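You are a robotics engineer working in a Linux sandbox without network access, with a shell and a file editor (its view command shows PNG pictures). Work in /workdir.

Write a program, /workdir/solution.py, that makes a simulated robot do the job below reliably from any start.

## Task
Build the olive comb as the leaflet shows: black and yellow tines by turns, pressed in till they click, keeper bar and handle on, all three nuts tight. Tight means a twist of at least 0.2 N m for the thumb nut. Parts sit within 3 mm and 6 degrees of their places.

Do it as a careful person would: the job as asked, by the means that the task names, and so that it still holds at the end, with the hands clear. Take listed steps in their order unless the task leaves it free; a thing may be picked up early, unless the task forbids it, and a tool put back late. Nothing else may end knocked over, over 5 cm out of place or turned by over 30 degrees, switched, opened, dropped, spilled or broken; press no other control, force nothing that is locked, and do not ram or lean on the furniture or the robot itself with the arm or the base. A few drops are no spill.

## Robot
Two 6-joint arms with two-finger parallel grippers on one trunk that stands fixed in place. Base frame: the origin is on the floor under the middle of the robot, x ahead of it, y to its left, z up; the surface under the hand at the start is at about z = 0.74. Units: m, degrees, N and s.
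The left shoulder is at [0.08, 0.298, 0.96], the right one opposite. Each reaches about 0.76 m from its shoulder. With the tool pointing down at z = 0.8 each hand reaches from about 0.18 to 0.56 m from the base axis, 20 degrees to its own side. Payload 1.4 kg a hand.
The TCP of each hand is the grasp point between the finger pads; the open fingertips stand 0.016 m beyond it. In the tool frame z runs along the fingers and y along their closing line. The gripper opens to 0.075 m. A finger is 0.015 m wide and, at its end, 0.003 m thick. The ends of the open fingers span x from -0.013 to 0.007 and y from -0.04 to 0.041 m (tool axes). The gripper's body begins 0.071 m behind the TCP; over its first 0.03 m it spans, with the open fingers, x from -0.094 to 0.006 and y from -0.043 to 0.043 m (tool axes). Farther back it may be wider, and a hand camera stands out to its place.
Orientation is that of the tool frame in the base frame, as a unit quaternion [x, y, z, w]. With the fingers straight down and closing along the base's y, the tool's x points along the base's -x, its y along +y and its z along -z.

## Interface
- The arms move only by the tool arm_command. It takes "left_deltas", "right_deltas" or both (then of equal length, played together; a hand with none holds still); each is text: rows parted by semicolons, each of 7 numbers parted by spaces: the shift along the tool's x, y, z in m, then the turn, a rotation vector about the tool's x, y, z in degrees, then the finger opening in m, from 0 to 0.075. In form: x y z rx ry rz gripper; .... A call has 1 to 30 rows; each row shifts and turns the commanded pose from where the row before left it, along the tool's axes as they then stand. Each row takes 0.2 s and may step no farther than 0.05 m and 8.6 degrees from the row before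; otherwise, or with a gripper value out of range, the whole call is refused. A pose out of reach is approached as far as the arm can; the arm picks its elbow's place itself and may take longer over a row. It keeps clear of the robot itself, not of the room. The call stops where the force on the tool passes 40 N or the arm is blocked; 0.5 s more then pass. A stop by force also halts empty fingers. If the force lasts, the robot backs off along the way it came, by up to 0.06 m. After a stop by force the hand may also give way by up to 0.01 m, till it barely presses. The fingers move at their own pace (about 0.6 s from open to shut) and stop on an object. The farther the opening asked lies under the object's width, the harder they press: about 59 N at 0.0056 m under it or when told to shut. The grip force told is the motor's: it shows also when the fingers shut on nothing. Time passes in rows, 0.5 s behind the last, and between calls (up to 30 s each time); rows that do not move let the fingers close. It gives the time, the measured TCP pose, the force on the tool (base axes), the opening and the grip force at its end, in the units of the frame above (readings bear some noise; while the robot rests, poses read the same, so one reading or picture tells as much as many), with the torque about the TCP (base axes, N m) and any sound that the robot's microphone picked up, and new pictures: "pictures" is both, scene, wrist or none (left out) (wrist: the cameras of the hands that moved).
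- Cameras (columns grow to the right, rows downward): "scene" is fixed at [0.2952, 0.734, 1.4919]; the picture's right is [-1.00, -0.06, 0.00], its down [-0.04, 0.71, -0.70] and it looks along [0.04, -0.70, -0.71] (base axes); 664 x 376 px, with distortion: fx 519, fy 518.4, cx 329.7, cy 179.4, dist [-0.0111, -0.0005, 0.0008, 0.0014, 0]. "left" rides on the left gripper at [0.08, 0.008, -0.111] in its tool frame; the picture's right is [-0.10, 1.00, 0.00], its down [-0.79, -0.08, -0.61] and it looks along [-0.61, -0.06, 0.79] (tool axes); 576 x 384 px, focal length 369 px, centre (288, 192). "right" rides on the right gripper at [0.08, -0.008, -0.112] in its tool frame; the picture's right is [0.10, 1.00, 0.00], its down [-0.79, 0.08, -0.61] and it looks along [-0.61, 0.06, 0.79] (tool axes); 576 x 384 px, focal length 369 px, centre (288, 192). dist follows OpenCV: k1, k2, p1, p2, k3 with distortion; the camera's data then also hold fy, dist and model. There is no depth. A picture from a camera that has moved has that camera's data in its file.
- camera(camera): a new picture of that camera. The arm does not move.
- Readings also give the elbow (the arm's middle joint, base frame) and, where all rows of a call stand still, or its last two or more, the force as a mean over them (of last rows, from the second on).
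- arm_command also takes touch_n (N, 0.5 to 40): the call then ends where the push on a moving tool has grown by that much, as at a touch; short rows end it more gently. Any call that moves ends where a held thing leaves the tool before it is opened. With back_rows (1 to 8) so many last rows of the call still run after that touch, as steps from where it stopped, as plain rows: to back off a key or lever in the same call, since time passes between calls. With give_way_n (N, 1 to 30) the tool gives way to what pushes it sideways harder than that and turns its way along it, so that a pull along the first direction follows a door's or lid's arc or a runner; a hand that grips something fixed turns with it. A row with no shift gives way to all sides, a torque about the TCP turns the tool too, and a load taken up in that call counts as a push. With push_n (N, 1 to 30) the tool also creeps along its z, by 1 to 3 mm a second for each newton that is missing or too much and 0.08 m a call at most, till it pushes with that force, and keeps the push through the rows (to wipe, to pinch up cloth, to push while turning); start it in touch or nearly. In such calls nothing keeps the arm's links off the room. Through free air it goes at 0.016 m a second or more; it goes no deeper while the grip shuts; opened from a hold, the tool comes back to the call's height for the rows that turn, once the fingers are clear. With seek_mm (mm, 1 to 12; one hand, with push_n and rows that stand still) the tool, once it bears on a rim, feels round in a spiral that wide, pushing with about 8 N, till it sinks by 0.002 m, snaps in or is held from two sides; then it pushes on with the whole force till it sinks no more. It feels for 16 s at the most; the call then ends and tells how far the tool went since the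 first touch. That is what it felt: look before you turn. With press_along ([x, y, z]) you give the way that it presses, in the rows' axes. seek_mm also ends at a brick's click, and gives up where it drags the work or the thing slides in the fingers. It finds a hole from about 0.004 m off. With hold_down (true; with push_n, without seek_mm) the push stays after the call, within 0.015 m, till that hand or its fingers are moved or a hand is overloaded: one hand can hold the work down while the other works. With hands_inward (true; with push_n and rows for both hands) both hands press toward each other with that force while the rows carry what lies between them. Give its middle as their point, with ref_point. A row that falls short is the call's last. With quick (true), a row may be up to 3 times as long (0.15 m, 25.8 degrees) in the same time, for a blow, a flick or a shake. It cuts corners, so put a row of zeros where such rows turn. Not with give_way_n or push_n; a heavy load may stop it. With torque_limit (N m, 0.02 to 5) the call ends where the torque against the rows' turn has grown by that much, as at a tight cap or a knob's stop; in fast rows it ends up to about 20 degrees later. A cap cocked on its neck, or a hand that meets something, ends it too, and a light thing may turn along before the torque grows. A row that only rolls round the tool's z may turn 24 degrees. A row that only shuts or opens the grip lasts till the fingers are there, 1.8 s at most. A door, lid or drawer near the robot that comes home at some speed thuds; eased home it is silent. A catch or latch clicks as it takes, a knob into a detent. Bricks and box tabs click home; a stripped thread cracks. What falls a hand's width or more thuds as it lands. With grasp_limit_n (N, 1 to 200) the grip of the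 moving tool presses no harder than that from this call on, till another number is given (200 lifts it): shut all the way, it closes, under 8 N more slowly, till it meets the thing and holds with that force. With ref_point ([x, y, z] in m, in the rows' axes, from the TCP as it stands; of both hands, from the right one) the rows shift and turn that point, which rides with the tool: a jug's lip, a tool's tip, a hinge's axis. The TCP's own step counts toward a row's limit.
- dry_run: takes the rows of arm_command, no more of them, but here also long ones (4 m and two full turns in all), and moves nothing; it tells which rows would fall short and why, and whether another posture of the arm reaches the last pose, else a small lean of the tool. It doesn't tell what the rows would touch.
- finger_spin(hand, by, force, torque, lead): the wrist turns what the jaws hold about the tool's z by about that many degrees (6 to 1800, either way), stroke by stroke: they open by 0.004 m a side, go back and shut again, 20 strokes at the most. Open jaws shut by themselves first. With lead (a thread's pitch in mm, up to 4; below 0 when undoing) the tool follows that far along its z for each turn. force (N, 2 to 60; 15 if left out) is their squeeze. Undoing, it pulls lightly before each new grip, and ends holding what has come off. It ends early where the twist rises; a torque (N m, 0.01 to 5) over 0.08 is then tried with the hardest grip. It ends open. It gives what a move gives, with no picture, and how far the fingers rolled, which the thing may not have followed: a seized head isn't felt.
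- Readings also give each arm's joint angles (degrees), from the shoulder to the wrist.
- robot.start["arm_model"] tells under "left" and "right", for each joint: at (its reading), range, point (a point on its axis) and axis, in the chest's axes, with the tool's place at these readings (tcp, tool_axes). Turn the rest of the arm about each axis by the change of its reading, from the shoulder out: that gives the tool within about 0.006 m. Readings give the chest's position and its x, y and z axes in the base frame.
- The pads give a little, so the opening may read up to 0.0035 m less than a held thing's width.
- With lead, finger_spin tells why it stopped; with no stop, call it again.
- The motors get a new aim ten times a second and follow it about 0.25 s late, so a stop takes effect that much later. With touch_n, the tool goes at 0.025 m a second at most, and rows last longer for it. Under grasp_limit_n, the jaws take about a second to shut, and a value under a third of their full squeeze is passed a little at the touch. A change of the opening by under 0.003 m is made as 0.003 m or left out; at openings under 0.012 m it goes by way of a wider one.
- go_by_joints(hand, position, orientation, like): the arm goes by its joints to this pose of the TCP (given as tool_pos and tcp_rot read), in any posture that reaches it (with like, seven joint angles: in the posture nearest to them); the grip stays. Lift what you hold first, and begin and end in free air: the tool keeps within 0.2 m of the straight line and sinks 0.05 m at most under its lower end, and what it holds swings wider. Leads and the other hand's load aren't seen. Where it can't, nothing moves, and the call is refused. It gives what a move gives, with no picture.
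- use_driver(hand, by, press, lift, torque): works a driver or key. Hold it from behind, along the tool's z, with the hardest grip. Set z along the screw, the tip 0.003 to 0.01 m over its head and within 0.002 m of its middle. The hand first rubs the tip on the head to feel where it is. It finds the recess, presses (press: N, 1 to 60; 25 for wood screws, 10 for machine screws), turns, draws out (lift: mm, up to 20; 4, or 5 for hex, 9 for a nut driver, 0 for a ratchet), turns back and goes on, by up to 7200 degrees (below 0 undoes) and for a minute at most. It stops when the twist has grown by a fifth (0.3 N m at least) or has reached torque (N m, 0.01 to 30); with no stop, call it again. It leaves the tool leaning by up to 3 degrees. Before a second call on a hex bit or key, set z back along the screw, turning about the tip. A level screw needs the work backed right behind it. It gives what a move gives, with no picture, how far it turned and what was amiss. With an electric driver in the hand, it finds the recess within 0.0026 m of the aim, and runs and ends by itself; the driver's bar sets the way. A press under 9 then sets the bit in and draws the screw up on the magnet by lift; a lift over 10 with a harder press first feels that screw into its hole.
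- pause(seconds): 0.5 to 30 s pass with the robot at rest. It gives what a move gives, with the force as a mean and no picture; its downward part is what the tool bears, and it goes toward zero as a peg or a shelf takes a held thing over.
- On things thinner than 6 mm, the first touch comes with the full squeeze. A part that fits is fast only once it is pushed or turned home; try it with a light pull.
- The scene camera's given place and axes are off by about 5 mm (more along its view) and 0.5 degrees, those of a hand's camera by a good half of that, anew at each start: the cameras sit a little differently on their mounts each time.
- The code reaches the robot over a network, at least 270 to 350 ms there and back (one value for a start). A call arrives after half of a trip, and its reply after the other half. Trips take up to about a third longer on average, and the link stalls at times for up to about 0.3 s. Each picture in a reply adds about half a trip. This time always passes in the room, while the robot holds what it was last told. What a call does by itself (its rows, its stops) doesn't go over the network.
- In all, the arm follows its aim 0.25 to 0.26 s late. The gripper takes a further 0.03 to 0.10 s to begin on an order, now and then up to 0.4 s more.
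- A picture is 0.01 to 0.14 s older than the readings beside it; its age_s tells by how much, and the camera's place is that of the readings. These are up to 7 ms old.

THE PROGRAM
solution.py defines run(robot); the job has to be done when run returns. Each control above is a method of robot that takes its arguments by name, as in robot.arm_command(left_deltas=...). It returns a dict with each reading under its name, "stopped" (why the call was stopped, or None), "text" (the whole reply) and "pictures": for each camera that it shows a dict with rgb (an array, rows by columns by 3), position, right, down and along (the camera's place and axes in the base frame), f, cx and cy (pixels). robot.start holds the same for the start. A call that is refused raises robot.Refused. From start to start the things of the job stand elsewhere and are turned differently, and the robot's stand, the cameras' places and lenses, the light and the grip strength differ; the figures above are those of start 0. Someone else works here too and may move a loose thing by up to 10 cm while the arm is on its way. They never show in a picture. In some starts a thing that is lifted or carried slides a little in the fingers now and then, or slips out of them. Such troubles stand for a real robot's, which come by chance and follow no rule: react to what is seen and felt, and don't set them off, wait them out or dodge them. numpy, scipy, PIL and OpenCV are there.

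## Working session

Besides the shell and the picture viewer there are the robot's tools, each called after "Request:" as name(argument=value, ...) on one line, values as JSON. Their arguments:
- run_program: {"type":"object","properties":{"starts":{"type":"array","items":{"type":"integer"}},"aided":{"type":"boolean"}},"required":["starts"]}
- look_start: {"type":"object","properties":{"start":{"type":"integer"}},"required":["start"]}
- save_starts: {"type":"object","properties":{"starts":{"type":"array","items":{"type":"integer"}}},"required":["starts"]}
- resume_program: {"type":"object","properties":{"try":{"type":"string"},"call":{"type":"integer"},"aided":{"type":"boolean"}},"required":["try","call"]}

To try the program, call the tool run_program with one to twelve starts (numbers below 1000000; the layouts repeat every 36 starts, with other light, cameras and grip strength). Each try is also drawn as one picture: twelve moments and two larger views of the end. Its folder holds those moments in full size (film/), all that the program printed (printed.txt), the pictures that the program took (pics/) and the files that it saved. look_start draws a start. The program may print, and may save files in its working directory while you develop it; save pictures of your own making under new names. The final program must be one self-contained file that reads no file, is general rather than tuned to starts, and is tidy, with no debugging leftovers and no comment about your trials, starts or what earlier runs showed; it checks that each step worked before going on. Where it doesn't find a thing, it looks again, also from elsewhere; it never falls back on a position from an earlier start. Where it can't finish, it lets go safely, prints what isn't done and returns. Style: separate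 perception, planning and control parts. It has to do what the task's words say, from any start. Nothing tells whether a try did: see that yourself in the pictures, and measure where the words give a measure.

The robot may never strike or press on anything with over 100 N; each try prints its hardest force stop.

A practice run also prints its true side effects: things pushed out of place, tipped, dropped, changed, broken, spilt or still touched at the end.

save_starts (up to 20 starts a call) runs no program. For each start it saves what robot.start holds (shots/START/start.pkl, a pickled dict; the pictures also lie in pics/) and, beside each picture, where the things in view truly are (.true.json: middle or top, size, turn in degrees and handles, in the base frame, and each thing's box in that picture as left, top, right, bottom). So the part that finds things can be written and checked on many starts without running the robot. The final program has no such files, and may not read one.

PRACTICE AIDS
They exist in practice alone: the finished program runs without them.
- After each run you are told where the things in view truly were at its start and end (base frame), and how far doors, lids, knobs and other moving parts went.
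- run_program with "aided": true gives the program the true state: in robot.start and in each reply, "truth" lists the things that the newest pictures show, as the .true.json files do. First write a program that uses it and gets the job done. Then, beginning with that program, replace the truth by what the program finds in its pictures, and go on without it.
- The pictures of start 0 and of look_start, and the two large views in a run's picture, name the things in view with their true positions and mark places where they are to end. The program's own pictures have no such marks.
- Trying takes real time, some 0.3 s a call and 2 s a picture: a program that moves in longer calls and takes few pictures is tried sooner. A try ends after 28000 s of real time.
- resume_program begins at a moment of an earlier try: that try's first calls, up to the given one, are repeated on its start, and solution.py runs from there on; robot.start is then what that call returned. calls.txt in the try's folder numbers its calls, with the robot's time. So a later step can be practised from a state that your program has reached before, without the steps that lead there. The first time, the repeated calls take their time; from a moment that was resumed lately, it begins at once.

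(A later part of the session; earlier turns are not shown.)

View /workdir/v/p1.png

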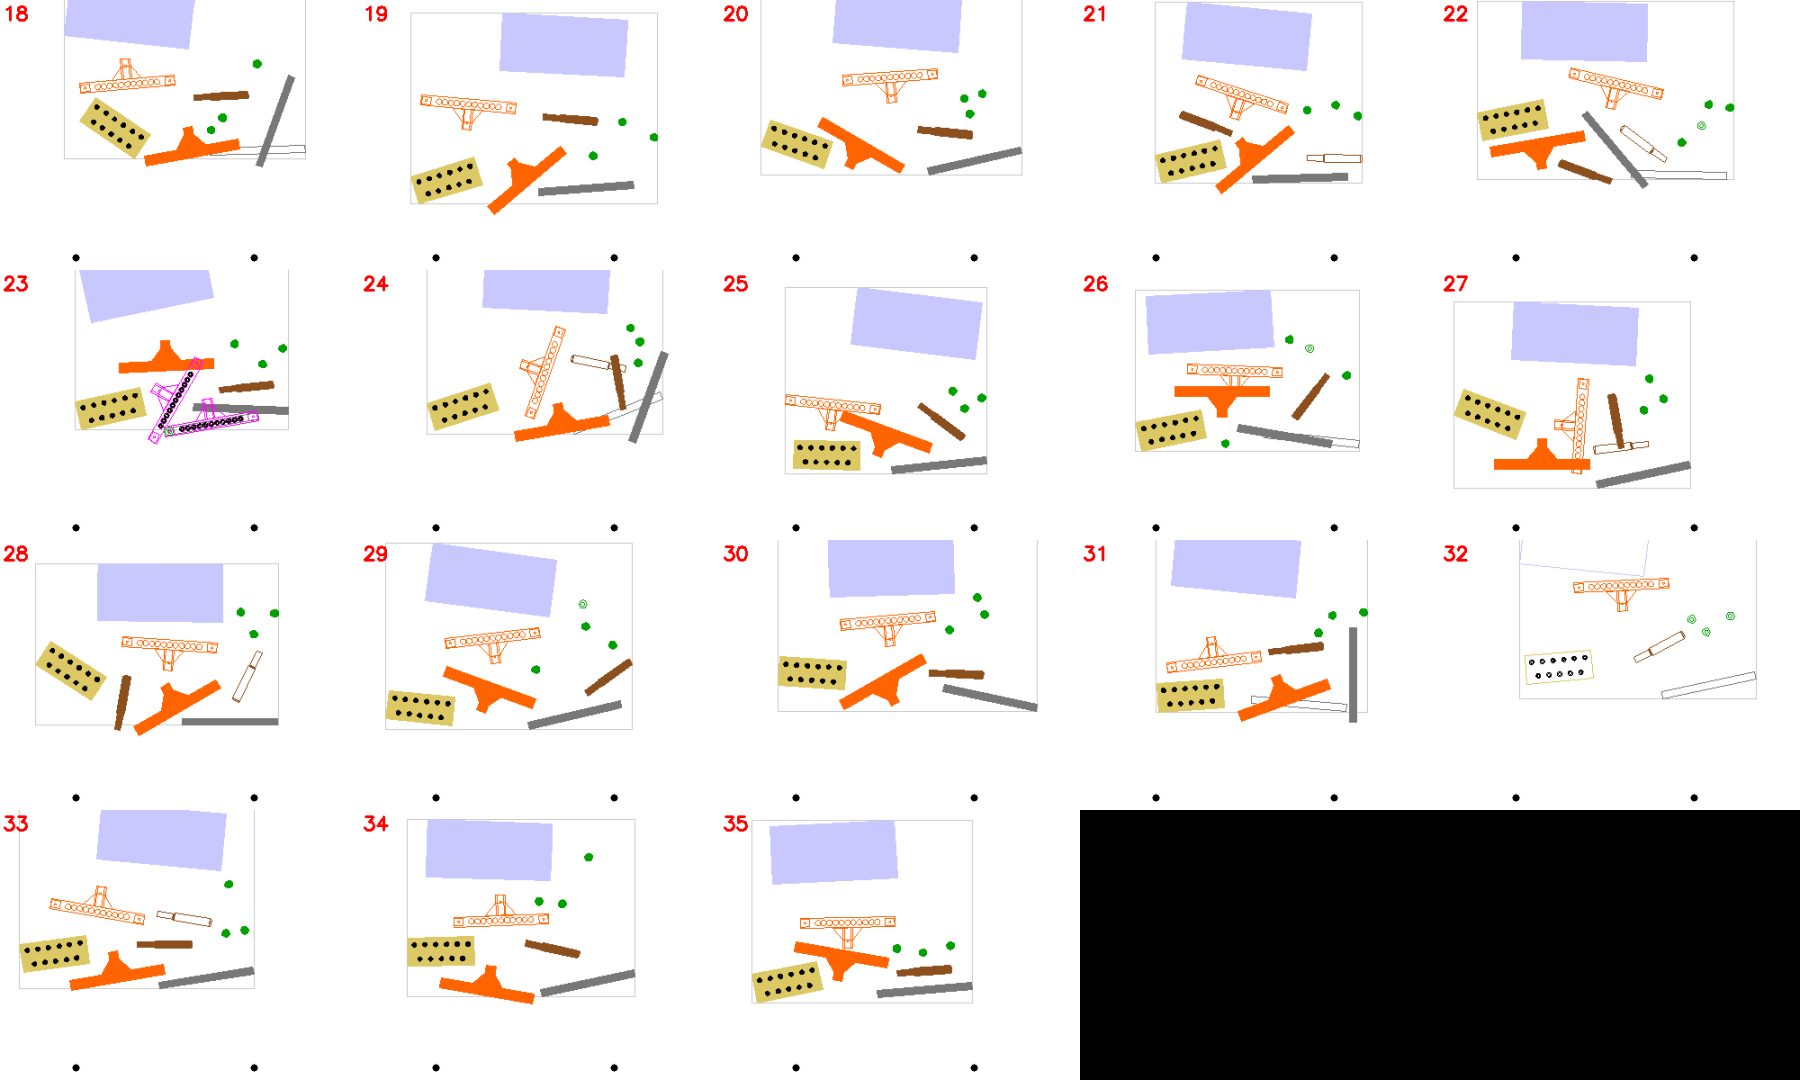

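```bash
cd /workdir && ls src && cat src/f_control.py | head -30 && tail -5 src/c_perception.py
```

```text
a_geometry.py
b_shapes.py
c_perception.py
d_planning.py
e_grips.py
f_control.py
g_job.py

# =============================================================================================
# Control
# =============================================================================================

STIFFNESS = np.array([80, 80, 80, 40, 10, 10.0])    # N m per radian that a joint is off its aim


def friction(joints):
    """How far a moving joint trails its aim, at least."""
    return np.array([0.12, 0.05 + 0.035 * abs(sag_loads(joints)[0]), 0.15, 0.1, 0.15, 0.2]) * DEG


class Arms:
    """Turns joint paths into rows, and hands the readings on to the world."""

    def __init__(self, robot, world):
        self.robot, self.world = robot, world
        self.reply = None
        self.take_readings(robot.start)
        self.aim = dict(world.joints)
        self.opening = dict.fromkeys(SIDES, OPEN)

    def take_readings(self, reply):
        self.reply = reply
        for side in SIDES:
            angles = np.delete(reply[f"{side}_joint angles"], 2)
            coarse = link_frames((angles - READING_ZEROS) * READING_SIGNS[side] * DEG)[-1]
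            rotation = Rotation.from_quat(reply[f"{side}_tcp_rot"]).as_matrix() + coarse[:3, :3]
            tool = from_axes(rotation.T, reply[f"{side}_tool_pos"])
        if confirm(trial, view, name, like=trial.fork()):
            world.adopt(trial)
            return True
    return False
```

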